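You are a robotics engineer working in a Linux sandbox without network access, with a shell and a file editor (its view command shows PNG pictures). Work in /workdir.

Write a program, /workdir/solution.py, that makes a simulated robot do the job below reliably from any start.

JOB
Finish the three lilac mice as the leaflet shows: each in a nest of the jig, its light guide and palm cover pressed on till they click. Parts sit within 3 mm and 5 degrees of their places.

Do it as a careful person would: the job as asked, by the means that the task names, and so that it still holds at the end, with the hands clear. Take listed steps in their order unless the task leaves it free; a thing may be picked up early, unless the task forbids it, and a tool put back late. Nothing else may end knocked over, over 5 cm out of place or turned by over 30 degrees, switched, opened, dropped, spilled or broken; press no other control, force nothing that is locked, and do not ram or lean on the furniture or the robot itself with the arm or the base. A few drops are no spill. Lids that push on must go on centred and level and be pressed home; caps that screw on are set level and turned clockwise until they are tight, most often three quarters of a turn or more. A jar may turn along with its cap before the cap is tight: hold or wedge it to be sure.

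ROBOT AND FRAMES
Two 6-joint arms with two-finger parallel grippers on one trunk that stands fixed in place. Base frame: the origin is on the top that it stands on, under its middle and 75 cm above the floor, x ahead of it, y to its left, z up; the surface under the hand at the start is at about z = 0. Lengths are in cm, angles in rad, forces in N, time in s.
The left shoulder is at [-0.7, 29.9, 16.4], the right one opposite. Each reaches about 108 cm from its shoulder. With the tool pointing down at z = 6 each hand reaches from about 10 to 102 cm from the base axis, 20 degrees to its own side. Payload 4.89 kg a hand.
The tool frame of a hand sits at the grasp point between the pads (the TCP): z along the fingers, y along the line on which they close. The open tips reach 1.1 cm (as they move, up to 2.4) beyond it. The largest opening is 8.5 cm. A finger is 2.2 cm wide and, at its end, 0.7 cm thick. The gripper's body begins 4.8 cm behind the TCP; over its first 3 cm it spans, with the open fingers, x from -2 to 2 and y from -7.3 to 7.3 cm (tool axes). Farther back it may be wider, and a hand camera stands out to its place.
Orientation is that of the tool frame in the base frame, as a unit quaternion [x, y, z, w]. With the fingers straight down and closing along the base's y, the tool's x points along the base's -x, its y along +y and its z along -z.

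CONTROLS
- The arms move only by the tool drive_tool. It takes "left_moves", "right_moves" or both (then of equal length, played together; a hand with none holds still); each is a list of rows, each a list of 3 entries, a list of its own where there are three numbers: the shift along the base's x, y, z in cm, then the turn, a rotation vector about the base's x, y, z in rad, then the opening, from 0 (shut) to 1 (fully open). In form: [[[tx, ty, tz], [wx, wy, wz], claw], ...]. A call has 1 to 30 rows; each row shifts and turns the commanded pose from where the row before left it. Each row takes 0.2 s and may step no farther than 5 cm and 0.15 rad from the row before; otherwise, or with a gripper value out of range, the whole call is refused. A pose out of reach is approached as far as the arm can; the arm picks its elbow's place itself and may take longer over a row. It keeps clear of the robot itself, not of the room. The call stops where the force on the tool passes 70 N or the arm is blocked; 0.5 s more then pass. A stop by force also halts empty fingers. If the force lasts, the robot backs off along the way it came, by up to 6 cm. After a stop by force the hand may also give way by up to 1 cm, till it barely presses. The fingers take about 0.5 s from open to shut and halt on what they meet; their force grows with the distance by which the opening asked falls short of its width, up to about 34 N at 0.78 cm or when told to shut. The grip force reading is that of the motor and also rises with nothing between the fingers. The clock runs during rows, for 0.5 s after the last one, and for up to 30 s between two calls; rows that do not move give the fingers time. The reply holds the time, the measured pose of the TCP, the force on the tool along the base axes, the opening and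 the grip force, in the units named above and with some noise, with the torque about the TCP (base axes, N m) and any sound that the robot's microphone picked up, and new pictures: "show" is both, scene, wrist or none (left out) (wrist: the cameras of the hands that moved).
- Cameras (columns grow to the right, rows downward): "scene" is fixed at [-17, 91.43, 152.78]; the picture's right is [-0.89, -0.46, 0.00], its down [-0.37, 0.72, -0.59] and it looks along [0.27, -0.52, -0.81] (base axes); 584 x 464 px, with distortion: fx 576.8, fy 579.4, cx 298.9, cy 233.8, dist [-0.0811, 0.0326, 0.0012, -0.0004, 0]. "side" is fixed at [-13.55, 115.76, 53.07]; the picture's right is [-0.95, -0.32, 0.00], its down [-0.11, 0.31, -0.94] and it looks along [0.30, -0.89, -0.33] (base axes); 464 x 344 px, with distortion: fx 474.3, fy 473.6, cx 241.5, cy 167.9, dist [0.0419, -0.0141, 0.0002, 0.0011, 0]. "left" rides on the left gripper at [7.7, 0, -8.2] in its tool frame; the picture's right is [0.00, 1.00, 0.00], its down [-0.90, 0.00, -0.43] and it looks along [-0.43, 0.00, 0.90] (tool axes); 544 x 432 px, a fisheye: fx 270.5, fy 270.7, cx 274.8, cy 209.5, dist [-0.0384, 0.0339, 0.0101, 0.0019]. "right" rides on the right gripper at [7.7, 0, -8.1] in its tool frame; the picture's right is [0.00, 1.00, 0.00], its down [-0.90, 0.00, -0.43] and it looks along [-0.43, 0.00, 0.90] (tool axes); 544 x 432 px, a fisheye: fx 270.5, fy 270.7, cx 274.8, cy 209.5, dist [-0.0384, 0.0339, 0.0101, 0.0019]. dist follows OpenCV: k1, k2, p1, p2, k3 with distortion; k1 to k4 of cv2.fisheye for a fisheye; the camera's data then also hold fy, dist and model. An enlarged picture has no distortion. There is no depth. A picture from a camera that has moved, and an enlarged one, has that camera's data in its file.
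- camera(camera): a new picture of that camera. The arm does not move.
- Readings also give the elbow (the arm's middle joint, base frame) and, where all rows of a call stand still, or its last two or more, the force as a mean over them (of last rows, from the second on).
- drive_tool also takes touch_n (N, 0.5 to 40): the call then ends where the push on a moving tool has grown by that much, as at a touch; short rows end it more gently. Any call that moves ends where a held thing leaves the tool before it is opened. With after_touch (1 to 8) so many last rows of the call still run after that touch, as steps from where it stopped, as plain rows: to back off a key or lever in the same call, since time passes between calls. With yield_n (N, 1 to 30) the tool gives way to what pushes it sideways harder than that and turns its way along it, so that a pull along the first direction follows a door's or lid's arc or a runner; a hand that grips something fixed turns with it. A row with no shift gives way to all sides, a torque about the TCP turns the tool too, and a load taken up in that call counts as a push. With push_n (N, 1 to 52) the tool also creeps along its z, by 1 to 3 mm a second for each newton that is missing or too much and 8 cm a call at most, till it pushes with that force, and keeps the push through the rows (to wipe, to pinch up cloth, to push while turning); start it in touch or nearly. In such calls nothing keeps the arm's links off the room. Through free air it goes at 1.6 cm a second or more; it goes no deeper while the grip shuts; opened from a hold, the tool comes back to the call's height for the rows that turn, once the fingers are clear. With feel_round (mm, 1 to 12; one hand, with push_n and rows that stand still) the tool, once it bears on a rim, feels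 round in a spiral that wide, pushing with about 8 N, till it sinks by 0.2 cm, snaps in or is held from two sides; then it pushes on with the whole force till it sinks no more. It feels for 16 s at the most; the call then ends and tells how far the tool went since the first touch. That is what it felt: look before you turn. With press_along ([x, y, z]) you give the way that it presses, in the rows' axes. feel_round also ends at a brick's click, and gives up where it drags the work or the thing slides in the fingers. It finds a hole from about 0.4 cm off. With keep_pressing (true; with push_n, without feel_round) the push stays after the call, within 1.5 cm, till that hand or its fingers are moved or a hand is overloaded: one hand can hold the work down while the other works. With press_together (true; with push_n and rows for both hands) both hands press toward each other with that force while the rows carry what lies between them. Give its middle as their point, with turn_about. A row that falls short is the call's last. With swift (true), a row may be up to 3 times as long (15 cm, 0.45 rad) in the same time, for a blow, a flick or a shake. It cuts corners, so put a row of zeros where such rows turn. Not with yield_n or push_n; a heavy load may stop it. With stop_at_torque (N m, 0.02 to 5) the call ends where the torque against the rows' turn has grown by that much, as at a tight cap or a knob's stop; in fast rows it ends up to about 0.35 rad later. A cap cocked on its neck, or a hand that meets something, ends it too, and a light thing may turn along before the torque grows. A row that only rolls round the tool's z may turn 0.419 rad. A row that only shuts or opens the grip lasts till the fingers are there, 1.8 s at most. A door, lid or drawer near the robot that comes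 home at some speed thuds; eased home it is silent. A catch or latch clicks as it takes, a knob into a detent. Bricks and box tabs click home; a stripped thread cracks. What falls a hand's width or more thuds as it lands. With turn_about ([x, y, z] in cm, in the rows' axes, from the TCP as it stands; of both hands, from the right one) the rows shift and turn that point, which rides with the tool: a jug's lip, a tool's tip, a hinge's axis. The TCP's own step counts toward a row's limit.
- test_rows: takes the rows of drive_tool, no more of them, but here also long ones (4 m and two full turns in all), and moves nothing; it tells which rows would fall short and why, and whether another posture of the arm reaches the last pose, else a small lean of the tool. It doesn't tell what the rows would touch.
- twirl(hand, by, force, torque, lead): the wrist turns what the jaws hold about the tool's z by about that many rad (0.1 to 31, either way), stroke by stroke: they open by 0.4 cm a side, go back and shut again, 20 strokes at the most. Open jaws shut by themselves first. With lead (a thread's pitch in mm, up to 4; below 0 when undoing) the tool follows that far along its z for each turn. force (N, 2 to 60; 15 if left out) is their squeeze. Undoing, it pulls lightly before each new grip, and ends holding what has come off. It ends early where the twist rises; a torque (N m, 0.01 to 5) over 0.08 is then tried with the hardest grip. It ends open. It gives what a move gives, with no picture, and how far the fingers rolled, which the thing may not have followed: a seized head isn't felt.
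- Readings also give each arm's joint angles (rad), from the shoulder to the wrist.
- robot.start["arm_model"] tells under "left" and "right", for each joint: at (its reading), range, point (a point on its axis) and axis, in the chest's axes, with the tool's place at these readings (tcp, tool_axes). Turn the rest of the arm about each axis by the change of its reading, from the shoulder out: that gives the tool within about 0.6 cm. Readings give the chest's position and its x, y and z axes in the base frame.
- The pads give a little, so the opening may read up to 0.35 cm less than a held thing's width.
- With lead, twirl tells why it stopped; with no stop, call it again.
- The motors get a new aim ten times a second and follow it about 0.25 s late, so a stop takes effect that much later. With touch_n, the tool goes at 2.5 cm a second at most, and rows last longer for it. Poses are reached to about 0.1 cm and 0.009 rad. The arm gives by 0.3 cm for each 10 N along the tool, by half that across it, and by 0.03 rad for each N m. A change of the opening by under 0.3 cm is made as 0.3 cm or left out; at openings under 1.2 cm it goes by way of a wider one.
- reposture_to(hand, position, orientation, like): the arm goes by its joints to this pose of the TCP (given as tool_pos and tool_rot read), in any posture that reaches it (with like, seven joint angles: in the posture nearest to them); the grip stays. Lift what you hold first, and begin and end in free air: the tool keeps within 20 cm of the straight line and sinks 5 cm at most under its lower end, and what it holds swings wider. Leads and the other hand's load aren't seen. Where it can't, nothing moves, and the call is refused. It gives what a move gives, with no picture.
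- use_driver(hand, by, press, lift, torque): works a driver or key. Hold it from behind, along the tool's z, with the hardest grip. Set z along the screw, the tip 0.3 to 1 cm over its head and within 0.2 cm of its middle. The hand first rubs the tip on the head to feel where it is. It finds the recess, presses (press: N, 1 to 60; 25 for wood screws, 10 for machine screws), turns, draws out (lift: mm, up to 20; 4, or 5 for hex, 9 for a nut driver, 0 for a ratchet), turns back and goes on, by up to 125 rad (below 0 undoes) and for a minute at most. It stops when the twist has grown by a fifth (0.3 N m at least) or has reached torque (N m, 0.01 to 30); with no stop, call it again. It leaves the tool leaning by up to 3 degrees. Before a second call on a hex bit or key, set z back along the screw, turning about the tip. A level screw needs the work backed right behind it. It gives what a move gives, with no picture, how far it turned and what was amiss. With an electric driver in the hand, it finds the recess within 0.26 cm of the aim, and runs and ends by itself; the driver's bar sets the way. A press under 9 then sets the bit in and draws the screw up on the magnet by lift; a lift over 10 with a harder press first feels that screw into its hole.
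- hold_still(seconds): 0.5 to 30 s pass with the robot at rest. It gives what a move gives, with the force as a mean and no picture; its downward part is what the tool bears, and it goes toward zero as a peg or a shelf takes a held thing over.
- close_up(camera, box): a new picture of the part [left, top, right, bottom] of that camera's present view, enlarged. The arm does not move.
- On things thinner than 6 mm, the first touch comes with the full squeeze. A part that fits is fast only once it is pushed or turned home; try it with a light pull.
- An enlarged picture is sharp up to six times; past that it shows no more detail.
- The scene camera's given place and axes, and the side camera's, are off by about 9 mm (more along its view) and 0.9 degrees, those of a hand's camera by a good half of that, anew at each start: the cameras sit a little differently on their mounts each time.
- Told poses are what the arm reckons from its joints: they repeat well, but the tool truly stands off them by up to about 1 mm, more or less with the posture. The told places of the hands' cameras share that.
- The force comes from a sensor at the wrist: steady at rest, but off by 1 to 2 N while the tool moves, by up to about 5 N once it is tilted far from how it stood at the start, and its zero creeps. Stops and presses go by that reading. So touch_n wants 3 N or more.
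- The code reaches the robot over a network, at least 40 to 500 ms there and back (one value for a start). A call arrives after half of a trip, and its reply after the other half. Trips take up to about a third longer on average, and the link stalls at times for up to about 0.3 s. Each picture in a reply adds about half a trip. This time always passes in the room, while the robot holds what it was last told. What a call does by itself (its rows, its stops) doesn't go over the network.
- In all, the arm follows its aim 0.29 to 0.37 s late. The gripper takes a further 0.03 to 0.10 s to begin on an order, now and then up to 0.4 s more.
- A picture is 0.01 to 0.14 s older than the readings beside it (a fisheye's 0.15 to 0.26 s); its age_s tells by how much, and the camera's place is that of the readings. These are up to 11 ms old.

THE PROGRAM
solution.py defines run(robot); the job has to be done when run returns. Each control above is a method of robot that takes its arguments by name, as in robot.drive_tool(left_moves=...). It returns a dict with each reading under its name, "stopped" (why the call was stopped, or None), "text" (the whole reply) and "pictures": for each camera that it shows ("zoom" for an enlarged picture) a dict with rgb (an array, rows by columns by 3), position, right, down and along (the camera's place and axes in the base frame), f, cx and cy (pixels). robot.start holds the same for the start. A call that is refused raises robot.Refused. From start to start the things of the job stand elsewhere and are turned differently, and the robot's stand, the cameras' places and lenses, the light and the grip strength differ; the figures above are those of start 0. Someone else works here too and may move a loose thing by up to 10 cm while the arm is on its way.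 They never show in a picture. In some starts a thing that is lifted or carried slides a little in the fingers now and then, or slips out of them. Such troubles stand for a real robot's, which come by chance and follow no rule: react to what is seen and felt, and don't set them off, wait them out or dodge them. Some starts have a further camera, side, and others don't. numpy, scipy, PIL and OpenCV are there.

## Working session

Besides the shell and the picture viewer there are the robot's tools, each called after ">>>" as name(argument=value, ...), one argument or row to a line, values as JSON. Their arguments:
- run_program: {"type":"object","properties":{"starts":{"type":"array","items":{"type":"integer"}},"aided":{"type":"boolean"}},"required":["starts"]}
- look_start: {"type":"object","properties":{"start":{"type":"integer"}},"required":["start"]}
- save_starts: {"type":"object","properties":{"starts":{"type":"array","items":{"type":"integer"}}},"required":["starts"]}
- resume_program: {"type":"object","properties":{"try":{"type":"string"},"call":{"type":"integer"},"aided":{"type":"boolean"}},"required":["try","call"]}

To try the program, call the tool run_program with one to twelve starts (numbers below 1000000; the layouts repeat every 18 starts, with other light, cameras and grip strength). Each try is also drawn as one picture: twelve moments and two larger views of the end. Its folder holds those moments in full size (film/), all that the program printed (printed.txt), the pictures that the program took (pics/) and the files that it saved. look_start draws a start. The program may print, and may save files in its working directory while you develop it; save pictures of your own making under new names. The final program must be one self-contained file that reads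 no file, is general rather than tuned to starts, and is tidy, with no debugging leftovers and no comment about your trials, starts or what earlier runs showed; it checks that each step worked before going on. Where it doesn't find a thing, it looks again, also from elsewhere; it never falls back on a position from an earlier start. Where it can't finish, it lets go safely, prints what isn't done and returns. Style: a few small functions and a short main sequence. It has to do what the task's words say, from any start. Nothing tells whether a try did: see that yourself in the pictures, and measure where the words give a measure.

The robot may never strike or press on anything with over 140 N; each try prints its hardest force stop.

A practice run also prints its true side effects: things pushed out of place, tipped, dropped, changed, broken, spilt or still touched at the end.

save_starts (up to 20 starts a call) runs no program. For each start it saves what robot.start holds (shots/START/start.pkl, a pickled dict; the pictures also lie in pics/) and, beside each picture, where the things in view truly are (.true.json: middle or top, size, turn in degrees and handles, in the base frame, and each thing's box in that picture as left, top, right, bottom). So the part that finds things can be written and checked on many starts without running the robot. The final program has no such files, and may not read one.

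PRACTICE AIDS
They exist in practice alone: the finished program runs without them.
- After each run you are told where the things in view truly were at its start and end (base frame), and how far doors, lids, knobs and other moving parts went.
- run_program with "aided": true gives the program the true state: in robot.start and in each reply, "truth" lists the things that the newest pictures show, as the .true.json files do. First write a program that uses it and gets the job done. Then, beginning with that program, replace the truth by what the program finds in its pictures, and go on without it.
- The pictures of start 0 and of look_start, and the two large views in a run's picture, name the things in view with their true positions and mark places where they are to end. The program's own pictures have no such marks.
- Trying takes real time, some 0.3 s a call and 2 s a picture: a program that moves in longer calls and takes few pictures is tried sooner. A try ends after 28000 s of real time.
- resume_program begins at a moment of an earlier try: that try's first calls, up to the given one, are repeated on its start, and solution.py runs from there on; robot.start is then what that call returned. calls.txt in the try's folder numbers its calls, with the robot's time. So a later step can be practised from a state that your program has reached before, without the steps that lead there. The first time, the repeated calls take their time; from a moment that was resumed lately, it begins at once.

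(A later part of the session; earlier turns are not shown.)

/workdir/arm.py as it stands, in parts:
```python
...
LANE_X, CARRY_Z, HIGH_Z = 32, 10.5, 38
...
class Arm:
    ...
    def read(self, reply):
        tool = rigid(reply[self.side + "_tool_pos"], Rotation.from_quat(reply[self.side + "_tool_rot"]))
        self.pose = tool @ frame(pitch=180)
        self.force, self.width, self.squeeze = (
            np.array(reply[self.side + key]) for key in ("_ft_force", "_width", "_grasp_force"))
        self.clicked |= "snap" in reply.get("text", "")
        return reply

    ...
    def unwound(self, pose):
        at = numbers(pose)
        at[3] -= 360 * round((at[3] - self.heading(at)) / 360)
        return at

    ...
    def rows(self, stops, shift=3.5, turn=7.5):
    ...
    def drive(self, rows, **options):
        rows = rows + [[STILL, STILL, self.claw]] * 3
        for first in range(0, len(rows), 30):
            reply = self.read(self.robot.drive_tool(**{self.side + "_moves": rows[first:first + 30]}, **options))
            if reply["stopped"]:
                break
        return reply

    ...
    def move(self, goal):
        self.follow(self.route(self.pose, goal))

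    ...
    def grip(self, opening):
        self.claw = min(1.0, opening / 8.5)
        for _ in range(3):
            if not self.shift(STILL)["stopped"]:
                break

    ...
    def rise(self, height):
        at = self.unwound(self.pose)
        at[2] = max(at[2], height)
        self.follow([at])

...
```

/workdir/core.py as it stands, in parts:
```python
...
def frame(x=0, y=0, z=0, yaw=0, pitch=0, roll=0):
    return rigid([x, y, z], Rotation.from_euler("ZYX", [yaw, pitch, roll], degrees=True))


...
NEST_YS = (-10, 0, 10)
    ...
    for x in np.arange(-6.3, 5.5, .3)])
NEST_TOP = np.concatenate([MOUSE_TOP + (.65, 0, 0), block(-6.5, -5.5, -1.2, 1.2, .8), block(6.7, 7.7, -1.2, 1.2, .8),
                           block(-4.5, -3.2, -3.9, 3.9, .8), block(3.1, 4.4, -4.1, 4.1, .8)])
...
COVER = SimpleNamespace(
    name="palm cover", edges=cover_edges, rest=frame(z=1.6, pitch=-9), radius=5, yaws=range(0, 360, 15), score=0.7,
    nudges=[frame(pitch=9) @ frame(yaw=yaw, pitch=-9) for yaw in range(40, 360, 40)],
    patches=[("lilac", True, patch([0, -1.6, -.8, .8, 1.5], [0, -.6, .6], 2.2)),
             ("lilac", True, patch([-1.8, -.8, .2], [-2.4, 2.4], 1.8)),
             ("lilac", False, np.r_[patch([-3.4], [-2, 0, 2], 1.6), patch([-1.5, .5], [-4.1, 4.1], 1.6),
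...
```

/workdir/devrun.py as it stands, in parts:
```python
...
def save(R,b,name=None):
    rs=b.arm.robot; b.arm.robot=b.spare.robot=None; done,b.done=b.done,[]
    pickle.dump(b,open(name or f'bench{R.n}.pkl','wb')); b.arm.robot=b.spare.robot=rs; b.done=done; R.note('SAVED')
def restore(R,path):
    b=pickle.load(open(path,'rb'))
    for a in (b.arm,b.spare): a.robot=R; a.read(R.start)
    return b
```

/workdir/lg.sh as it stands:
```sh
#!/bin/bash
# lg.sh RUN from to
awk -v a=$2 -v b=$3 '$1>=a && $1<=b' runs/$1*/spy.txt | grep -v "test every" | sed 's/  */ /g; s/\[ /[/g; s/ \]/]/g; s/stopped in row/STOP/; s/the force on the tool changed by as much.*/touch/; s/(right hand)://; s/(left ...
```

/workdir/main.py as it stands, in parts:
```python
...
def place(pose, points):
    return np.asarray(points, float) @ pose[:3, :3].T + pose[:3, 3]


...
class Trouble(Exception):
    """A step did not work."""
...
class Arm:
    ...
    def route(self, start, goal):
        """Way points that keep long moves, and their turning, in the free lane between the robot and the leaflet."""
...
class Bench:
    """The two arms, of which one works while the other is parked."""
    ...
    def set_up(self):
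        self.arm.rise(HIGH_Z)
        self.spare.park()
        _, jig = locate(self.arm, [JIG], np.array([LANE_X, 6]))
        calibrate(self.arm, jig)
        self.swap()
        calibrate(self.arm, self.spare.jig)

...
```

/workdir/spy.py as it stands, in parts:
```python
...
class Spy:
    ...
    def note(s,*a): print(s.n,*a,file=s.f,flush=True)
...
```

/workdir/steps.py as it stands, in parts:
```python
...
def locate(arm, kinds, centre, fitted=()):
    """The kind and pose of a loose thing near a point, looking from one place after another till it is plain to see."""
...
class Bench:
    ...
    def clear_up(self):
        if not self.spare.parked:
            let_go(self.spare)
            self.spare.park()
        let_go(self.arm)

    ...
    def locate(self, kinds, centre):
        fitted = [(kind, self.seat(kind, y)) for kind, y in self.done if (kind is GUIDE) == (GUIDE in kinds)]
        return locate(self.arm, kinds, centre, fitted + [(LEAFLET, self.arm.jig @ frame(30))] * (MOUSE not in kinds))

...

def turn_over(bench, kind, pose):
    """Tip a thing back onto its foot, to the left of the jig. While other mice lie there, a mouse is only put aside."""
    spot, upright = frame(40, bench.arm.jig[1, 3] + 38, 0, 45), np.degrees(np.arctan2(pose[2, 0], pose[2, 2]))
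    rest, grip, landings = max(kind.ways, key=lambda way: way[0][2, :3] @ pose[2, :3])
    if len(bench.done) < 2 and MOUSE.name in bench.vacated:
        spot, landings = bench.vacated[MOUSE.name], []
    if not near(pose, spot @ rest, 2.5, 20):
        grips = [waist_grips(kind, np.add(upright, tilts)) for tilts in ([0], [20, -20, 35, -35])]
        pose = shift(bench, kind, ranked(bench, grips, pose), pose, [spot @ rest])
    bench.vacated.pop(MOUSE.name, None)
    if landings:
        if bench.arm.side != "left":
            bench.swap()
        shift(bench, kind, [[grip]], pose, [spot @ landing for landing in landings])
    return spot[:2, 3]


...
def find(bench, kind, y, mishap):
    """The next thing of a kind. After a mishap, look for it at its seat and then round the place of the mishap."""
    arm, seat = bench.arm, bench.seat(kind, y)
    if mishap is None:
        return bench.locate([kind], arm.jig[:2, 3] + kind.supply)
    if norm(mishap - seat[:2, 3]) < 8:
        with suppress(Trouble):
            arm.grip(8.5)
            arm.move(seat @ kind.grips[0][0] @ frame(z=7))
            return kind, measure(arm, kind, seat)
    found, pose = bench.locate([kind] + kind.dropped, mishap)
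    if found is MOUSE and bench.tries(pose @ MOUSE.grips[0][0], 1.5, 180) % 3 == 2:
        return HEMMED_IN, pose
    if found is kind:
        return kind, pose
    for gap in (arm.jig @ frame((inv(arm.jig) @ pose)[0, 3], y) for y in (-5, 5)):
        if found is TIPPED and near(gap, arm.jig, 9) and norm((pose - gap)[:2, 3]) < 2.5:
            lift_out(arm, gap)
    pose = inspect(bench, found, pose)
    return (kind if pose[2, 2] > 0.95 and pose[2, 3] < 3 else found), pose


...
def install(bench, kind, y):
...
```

```bash
cd /workdir && ./lg.sh 061_start347 140 259 170 | grep -vE "test" | cut -c1-190 | tail -n 95
```

```text
159 l 13 t 295.4 p [33.64, -10.06, 12.41] F [-0.3, 0.2, -0.1] w 0.0 g 33.7 STOP 12  the held thing left the tool; the commanded pose is now the measured one
159 PRINT Trying again: the left arm did not arrive: STOP 12  the held thing left the tool; the commanded pose is now the measured one.
160 l 4 t 297.0 p [33.64, -10.07, 12.41] F [-0.5, 0.3, 0.1] w 0.0 g 34.0 
161 l 4 t 298.6 p [33.64, -10.07, 12.41] F [-0.2, 0.3, 0.1] w 0.0 g 34.1 
162 l 5 t 300.4 p [33.64, -10.06, 17.4] F [0.0, 0.1, 0.4] w 0.0 g 34.1 
163 l 4 t 301.9 p [33.64, -10.06, 17.4] F [0.1, 0.2, 0.4] w 0.0 g 33.5 
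164 l 4 t 304.3 p [33.64, -10.06, 17.4] F [0.3, 0.2, 0.6] w 8.52 g 0.0 
165 l 4 t 305.9 p [33.7, -9.98, 14.01] F [0.4, -0.2, 0.4] w 8.52 g 0.2 
166 M find l guide #39 m=0.12 NONE at [32.89 -9.73 3.88 -3.25] d [-0.8 0.31 0.03 -3.13 -0.04 -0.01]
167 l 4 t 310.1 p [33.69, -9.99, 14.01] F [0.2, -0.3, 0.2] w 8.52 g 0.1 
169 l 21 t 315.2 p [32.02, -8.05, 37.93] F [0.8, -1.0, -0.2] w 8.52 g 0.1 
171 R l fallen #41 m=[0.26 0.95] at [22.61 -1.78 1.19 2.57 88.49 -81.92]
173 l 20 t 325.2 p [22.58, -1.75, 15.0] F [0.4, 0.5, 0.2] w 8.52 g 0.1 
175 l 21 t 330.4 p [22.63, -1.78, 15.05] F [-0.1, 0.3, 0.2] w 8.52 g 0.1 
177 l 21 t 335.8 p [22.59, -1.77, 14.98] F [0.3, 0.5, 0.2] w 8.52 g 0.1 
178 I #43 m=0.93 at [22.62 -1.79 1.15 179.68 89.58 95.47] up -1.00
179 P room 0.50 level 1.17 open 1.7 sh True hem False hand [20.31 -1.56 3.07 -148.79]
180 l 4 t 338.7 p [22.59, -1.77, 14.98] F [0.2, 0.5, 0.2] w 1.72 g 0.1 
181 l 30 t 345.5 p [32.02, -1.47, 11.03] F [0.7, 0.4, 0.7] w 1.72 g 0.1 
182 l 12 t 348.6 p [20.29, -1.51, 8.05] F [0.2, 0.6, 0.6] w 1.72 g 0.1 
183 l 4 t 350.2 p [20.31, -1.54, 4.63] F [1.0, -0.1, 0.5] w 1.72 g 0.1 
184 l 4 t 351.8 p [20.31, -1.55, 4.51] F [0.8, 0.5, 0.2] w 1.72 g 0.1 
185 l 4 t 353.4 p [20.3, -1.52, 4.61] F [0.5, 0.4, 0.0] w 1.72 g 0.0 
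186 l 15 {'touch_n': 4} t 357.1 p [20.33, -1.58, 2.91] F [0.6, -0.1, 1.0] w 1.72 g 0.0 
187 l 4 t 358.9 p [20.33, -1.58, 2.91] F [0.4, -0.3, 0.7] w 1.0 g 42.0 
188 l 10 {'touch_n': 10} t 361.7 p [20.39, -1.57, 4.94] F [-0.3, -0.2, -0.1] w 1.0 g 42.1 
189 l 5 t 363.4 p [20.39, -1.55, 10.5] F [-0.2, 0.0, 0.1] w 1.0 g 41.9 
190 M check_hold l guide #45 m=0.95 at [22.69 -1.86 8.76 99.5] d [0.01 0.01 -0.07 -1.25 -2.88 0.79]
191 l 30 t 371.6 p [31.95, 0.68, 16.3] F [0.5, -1.8, -1.1] w 1.0 g 41.6 
192 l 13 t 374.9 p [32.23, 1.41, 18.03] F [0.6, -0.4, -1.7] w 1.0 g 42.3 
193 M check_hold l guide #46 m=0.93 at [29.95 0.15 16.81 89.61] d [0.03 -0.01 0.02 -0.25 -0.97 0.33]
194 r 27 t 381.5 p [46.04, -41.97, 38.01] F [-1.2, -0.1, -0.1] w 8.52 g 0.0 
195 r 22 t 386.6 p [30.05, -7.14, 23.78] F [-1.5, -0.8, 0.5] w 8.52 g 0.2 
196 r 4 t 388.6 p [30.05, -7.13, 23.77] F [-1.4, -0.6, 0.3] w 0.0 g 33.7 
197 r 5 t 390.4 p [29.97, -3.14, 20.0] F [-1.6, -1.8, 0.4] w 0.0 g 33.6 
198 r 20 {'touch_n': 3} t 393.9 p [29.99, -2.37, 19.27] F [-1.1, -2.2, 0.8] w 0.0 g 34.1 STOP 14  touch
199 r 4 t 395.5 p [29.97, -3.1, 19.94] F [-0.8, -1.3, 0.3] w 0.0 g 33.6 
200 r 4 t 397.3 p [29.97, -3.1, 19.94] F [-1.2, -1.0, 0.1] w 1.6 g 0.1 
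201 r 4 t 398.9 p [29.99, -2.11, 18.94] F [-0.7, -1.7, 0.1] w 1.6 g 0.0 
202 r 4 t 400.4 p [29.99, -2.1, 18.95] F [-1.8, -1.8, 0.0] w 1.6 g 0.1 
203 r 4 t 402.2 p [29.99, -1.97, 18.99] F [-1.2, -1.7, 1.9] w 0.36 g 37.9 
204 l 4 t 404.1 p [32.22, 1.44, 17.96] F [0.6, -1.5, -1.4] w 2.08 g 0.0 
205 l 5 t 405.9 p [32.19, 5.14, 21.34] F [1.2, -1.3, -2.0] w 2.08 g 0.1 
206 l 8 t 408.2 p [32.18, 5.18, 38.03] F [1.2, -1.0, -1.7] w 2.08 g 0.0 
207 l 23 t 413.6 p [46.0, 41.93, 38.02] F [-0.5, -0.2, -0.1] w 2.08 g 0.0 
208 l 27 t 419.8 p [-13.99, 76.61, 37.96] F [0.5, -0.1, -0.3] w 2.08 g 0.1 
209 r 26 t 425.8 p [33.69, -10.03, 12.52] F [-1.6, 0.6, -0.2] w 0.36 g 37.5 
210 r 10 {'touch_n': 8} t 428.6 p [33.7, -10.04, 9.39] F [-1.0, -0.4, 1.1] w 0.36 g 37.6 
211 M check_hold r guide #47 m=0.68 at [33.73 -9.96 6.22 0.14] d [0.02 0.08 -0.05 0.3 0.04 1.27]
212 M seated r mouse #48 m=0.84 at [32.63 -9.94 1.04 -0.37] d [-0. 0.06 -0.04 -0.19 0.12 0.24]
213 r 4 t 432.8 p [33.93, -9.93, 7.73] F [-1.2, 0.0, 1.2] w 0.36 g 37.3 
214 r 4 t 434.4 p [33.92, -10.01, 7.73] F [-1.2, 0.0, 0.9] w 0.36 g 37.4 
215 r 4 t 436.0 p [33.91, -10.03, 7.82] F [-1.3, 0.6, 0.6] w 0.36 g 37.0 
216 r 4 t 437.5 p [33.91, -10.03, 7.82] F [-1.3, 0.4, 0.6] w 0.36 g 37.3 
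217 r 4 t 439.1 p [33.8, -10.01, 7.83] F [-0.6, 0.4, 0.8] w 0.36 g 37.7 
218 r 4 t 440.7 p [33.7, -10.02, 7.84] F [-1.1, 0.8, 0.3] w 0.36 g 37.7 
219 r 4 t 442.2 p [33.61, -10.03, 7.82] F [-0.9, 0.4, 0.4] w 0.36 g 37.4 
220 r 4 t 443.8 p [33.61, -10.03, 7.82] F [-1.0, 0.8, 0.7] w 0.36 g 37.0 
221 r 4 t 445.4 p [33.53, -9.99, 7.88] F [2.0, 0.4, 1.2] w 0.36 g 37.2 
222 r 7 {'touch_n': 5} t 446.7 p [33.47, -9.97, 7.71] F [-0.3, 0.8, 1.6] w 0.0 g 33.7 STOP 3  touch
222 PRINT Trying again: the light guide does not go into its groove.
223 r 4 t 448.3 p [33.49, -9.97, 7.72] F [-0.3, 0.6, 1.6] w 0.0 g 34.5 
224 r 4 t 449.8 p [33.49, -9.97, 7.72] F [-0.4, 0.6, 1.6] w 0.0 g 33.9 
225 r 5 t 451.6 p [33.48, -9.91, 12.66] F [-1.7, 0.4, -0.2] w 0.0 g 34.0 
226 r 4 t 453.2 p [33.48, -9.91, 12.66] F [-1.6, 0.5, -0.4] w 0.0 g 34.1 
227 r 4 t 455.3 p [33.48, -9.91, 12.65] F [-1.7, 0.4, -0.2] w 8.52 g 0.2 
228 r 30 t 462.1 p [33.67, -9.86, 13.96] F [-0.3, 0.9, 0.5] w 8.52 g 0.0 
229 r 2 t 463.3 p [33.66, -9.86, 13.96] F [-0.2, 0.8, 0.7] w 8.52 g 0.1 
230 M find r guide #49 m=0.26 NONE at [34.17 -12.26 3.8 -2.97] d [0.47 -2.25 -0.06 -2.79 -0.07 -0.04]
231 r 4 t 467.4 p [33.66, -9.86, 13.96] F [-0.6, 0.7, 0.4] w 8.52 g 0.1 
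233 r 21 t 472.6 p [32.02, -8.06, 38.01] F [0.1, 0.5, 0.3] w 8.52 g 0.1 
235 R r fallen #51 m=[0.27 1.] at [34.29 -10.03 4.4 -0.6 -37.28 0.01]
237 r 18 t 481.8 p [34.3, -10.05, 15.02] F [-1.0, 1.0, 0.5] w 8.52 g 0.0 
239 r 17 t 486.3 p [34.27, -10.07, 14.98] F [-2.1, 1.0, 0.6] w 8.52 g 0.0 
241 r 17 t 490.8 p [34.31, -10.07, 15.01] F [-1.6, 0.4, -0.2] w 8.52 g 0.0 
242 I #53 m=0.93 at [34.3 -10.01 4.3 -0.37 -36.27 -0.38] up 0.59
243 P room -0.29 level 3.99 open 1.4 sh False hem False hand [35.23 -6.82 6.78 30.7]
244 r 4 t 493.5 p [34.31, -10.07, 15.01] F [-1.9, 0.3, 0.3] w 1.36 g 0.2 
245 r 9 t 496.0 p [35.18, -6.84, 11.77] F [-1.1, -1.1, 1.0] w 1.36 g 0.0 
246 r 4 t 497.6 p [35.19, -6.82, 8.29] F [-1.4, 0.2, 1.2] w 1.36 g 0.0 
247 r 4 t 499.2 p [35.28, -6.83, 8.29] F [-1.6, 0.5, 0.6] w 1.36 g 0.0 
248 r 4 t 500.7 p [35.2, -6.84, 8.3] F [-0.5, 0.3, 0.3] w 1.36 g 0.0 
249 r 15 {'touch_n': 4} t 504.6 p [35.25, -6.82, 6.63] F [-0.7, 0.8, 0.9] w 1.36 g 0.0 
250 r 4 t 506.4 p [35.25, -6.82, 6.63] F [-0.7, 0.9, 0.9] w 0.0 g 33.6 
250 PRINT Trying again: the fallen light guide was not gripped.
251 r 4 t 508.0 p [35.25, -6.82, 6.63] F [-0.6, 0.9, 0.7] w 0.0 g 32.5 
252 r 4 t 509.5 p [35.25, -6.82, 6.63] F [-0.6, 0.8, 1.2] w 0.0 g 33.7 
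253 r 5 t 511.3 p [35.19, -6.81, 11.6] F [-0.3, 0.6, 0.6] w 0.0 g 33.6 
254 r 4 t 512.9 p [35.19, -6.81, 11.59] F [-0.5, 0.4, 0.5] w 0.0 g 33.5 
254 PRINT Stopped: the light guide could not be fitted. Not done: light guide 1, light guide 2, light guide 3, palm cover 1, palm cover 2, palm cover 3
255 r 4 t 514.5 p [35.19, -6.81, 11.6] F [-0.5, 0.5, 0.4] w 0.0 g 33.7 
256 r 4 t 516.0 p [35.19, -6.81, 11.59] F [-0.2, 0.4, 0.5] w 0.0 g 34.0 
257 r 5 t 517.8 p [35.16, -6.84, 16.63] F [-1.5, 1.0, -0.6] w 0.0 g 33.4 
258 r 4 t 519.4 p [35.16, -6.84, 16.63] F [-1.3, 1.0, -0.6] w 0.0 g 34.4 
259 r 10 t 522.2 p [35.19, -6.85, 37.99] F [-1.4, 0.5, -0.4] w 0.0 g 33.8 
```

```bash
cd /workdir && python3 - <<'EOF'
def sub(f, a, b):
    s = open(f).read()
    assert s.count(a) == 1, (f, a, s.count(a))
    open(f, 'w').write(s.replace(a, b))
sub('core.py','''NEST_TOP = ''','''MOUSE_BACK = [(-9, 2.6), (-6, 3), (-.4, 4.1), (4.3, 4.1), (6, 3.4), (7.6, 2), (10, 1.2)]
NEST_TOP = ''')
sub('steps.py','''def turn_over(''','''def brush_off(arm):
    """Draw the fingertips just over the back of each mouse, to push off a cover that has landed on one."""
    arm.grip(3.3)
    for y in NEST_YS:
        track = [arm.jig @ frame(x, y, z + 2.3) for x, z in MOUSE_BACK]
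        arm.move(frame(z=5) @ track[0])
        arm.drive(arm.rows([arm.unwound(pose) for pose in track], 0.5), touch_n=6)
        arm.rise(CARRY_Z + 1)


def turn_over(''')
sub('steps.py','''    found, pose = bench.locate([kind] + kind.dropped, mishap)
''','''    try:
        found, pose = bench.locate([kind] + kind.dropped, mishap)
    except Trouble:
        if kind is COVER:
            brush_off(arm)
        raise
''')
EOF
cat core.py arm.py steps.py > main.py; ls runs/061_start347/*.pkl; cat > res2.py <<'EOF'
"""dev: go on from a moment of an unlogged try, with the bench of a logged one"""
import devrun, main as M, numpy as np
def f(R,path,n,mishap=True,more=0):
    b=devrun.restore(R,path); b.tried=[]
    if b.arm.pose[0,3]<0: b.arm,b.spare=b.spare,b.arm
    for a in (b.arm,b.spare): a.put_back_at=None; a.claw=float(np.clip(a.width/8.5,0,1)) if a.squeeze<1.5 else 0.; a.parked=a.pose[0,3]<0
    todo=[(k,yy) for k in (M.MOUSE,M.GUIDE,M.COVER) for yy in M.NEST_YS]
    b.done,todo=todo[:n],todo[n:][:1+more]
    b.clear_up(); find0=M.find; st=[mishap]
    def find(bench,kind,y,m):
        if st[0]: m=bench.arm.pose[:2,3]; st[0]=False
        return find0(bench,kind,y,m)
    M.find=find
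    for k,yy in todo:
        devrun.save(R,b); R.note('ITEM',k.name,yy); M.install(b,k,yy); M.print('DONE',k.name,yy)
    b.clear_up()
def run(robot,**k): devrun.run(robot,lambda R:f(R,**k))
EOF
P=$(ls -t runs/061_start347/bench*.pkl | head -1); cat > solution.py <<EOF
import sys; sys.path.insert(0,'/workdir')
import main; main.ATTEMPTS=6
import res2
def run(robot): res2.run(robot,path='/workdir/$P',n=8)
EOF
cat solution.py
```

```text
runs/061_start347/bench106.pkl
runs/061_start347/bench137.pkl
runs/061_start347/bench52.pkl
runs/061_start347/bench79.pkl
runs/061_start347/log.pkl
import sys; sys.path.insert(0,'/workdir')
import main; main.ATTEMPTS=6
import res2
def run(robot): res2.run(robot,path='/workdir/runs/061_start347/bench137.pkl',n=8)
```

>>> resume_program(
  try="060_start347",
  call=439,
)

```text
start 347: the program ran to its end; ended at 1001 s after 117 calls; force stops 0; side effects: none; picture: runs/062_start347/film.png
truly, at the start (base frame, cm): bare lilac mouse middle [23.6, 20.2, 1.9], turned 101.0 degrees; bare lilac mouse middle [48.1, 22.2, 1.9], turned -77.0 degrees; bare lilac mouse middle [29.7, 38.5, 1.9], turned -84.0 degrees; pink light guide middle [23.8, -23.8, 1.6], turned -90.0 degrees; lilac palm cover middle [22.5, -34.0, 1.6], turned -95.0 degrees; pink light guide middle [32.0, -23.8, 1.6], turned -90.0 degrees; lilac palm cover middle [32.5, -33.3, 1.6], turned -87.0 degrees; pink light guide middle [40.2, -23.8, 1.6], turned -90.0 degrees; lilac palm cover middle [40.8, -34.1, 1.6], turned -83.0 degrees; leaflet middle [59.1, -6.7, 13.3], turned -95.0 degrees; yellow thumb button middle [47.5, 18.9, 2.2], slid to -0.0 (shut 0.0, open 0.1); yellow speed button middle [47.1, 22.0, 3.4], slid to -0.0 (shut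 0.0, open 0.1); left mouse button middle [45.9, 19.9, 2.7], turned to -0.0 degrees (shut 0.0, open 1.0); scroll wheel middle [44.7, 21.5, 2.4], turned to -0.0 degrees (shut 0.0, open 360.0); right mouse button middle [45.1, 23.4, 2.7], turned to -0.0 degrees (shut 0.0, open 1.0); right mouse button middle [26.5, 19.0, 2.7], turned to -0.0 degrees (shut 0.0, open 1.0)
truly, at the end (base frame, cm): bare lilac mouse middle [32.7, 9.9, 2.9], turned -89.0 degrees; bare lilac mouse middle [32.6, -0.2, 2.9], turned -90.0 degrees; bare lilac mouse middle [32.7, -10.2, 2.9], turned -91.0 degrees; pink light guide middle [33.8, 9.9, 3.8], turned -89.0 degrees; lilac palm cover middle [36.5, 9.9, 3.4], turned -90.0 degrees; pink light guide middle [33.6, -0.2, 3.8], turned -90.0 degrees; lilac palm cover middle [36.4, -0.2, 3.4], turned -89.0 degrees; pink light guide middle [33.7, -10.2, 3.8], turned -91.0 degrees; lilac palm cover middle [36.5, -10.2, 3.4], turned -90.0 degrees; yellow speed button middle [31.7, 9.8, 4.4], slid to -0.0 (shut 0.0, open 0.1); right mouse button middle [30.0, 11.6, 3.7], turned to -0.0 degrees (shut 0.0, open 1.0); left mouse button middle [30.1, 8.0, 3.7], turned to -0.0 degrees (shut 0.0, open 1.0); yellow thumb button middle [31.5, 6.8, 3.2], slid to -0.0 (shut 0.0, open 0.1); scroll wheel middle [29.2, 9.8, 3.4], turned to -0.0 degrees (shut 0.0, open 360.0); yellow speed button middle [31.6, -0.2, 4.4], slid to -0.0 (shut 0.0, open 0.1); right mouse button middle [29.9, 1.6, 3.7], turned to -0.0 degrees (shut 0.0, open 1.0)
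truly, parts that move: yellow thumb button slides from 0 (shut) to 1 (open) mm: -0 at the start, -0 to -0 on the way, -0 at the end; yellow speed button slides from 0 (shut) to 1 (open) mm: -0 at the start, -0 to -0 on the way, -0 at the end; left mouse button turns from 0 (shut) to 1 (open) degrees: -0 at the start, -0 to -0 on the way, -0 at the end; scroll wheel turns from 0 (shut) to 360 (open) degrees: -0 at the start, -0.1 to -0 on the way, -0 at the end; right mouse button turns from 0 (shut) to 1 (open) degrees: -0 at the start, -0 to -0 on the way, -0 at the end; right mouse button turns from 0 (shut) to 1 (open) degrees: -0 at the start, -0 to -0 on the way, -0 at the end; right mouse button turns from 0 (shut) to 1 (open) degrees: -0 at the start, -0 to -0 on the way, -0 at the end; right mouse button turns from 0 (shut) to 1 (open) degrees: -0 at the start, -0 to -0 on the way, -0 at the end
47 no palm cover was found.
66 palm cover is not between fingers.
113 DONE palm cover 10
calls 117 pics 26 t 1000.6 real 442
```

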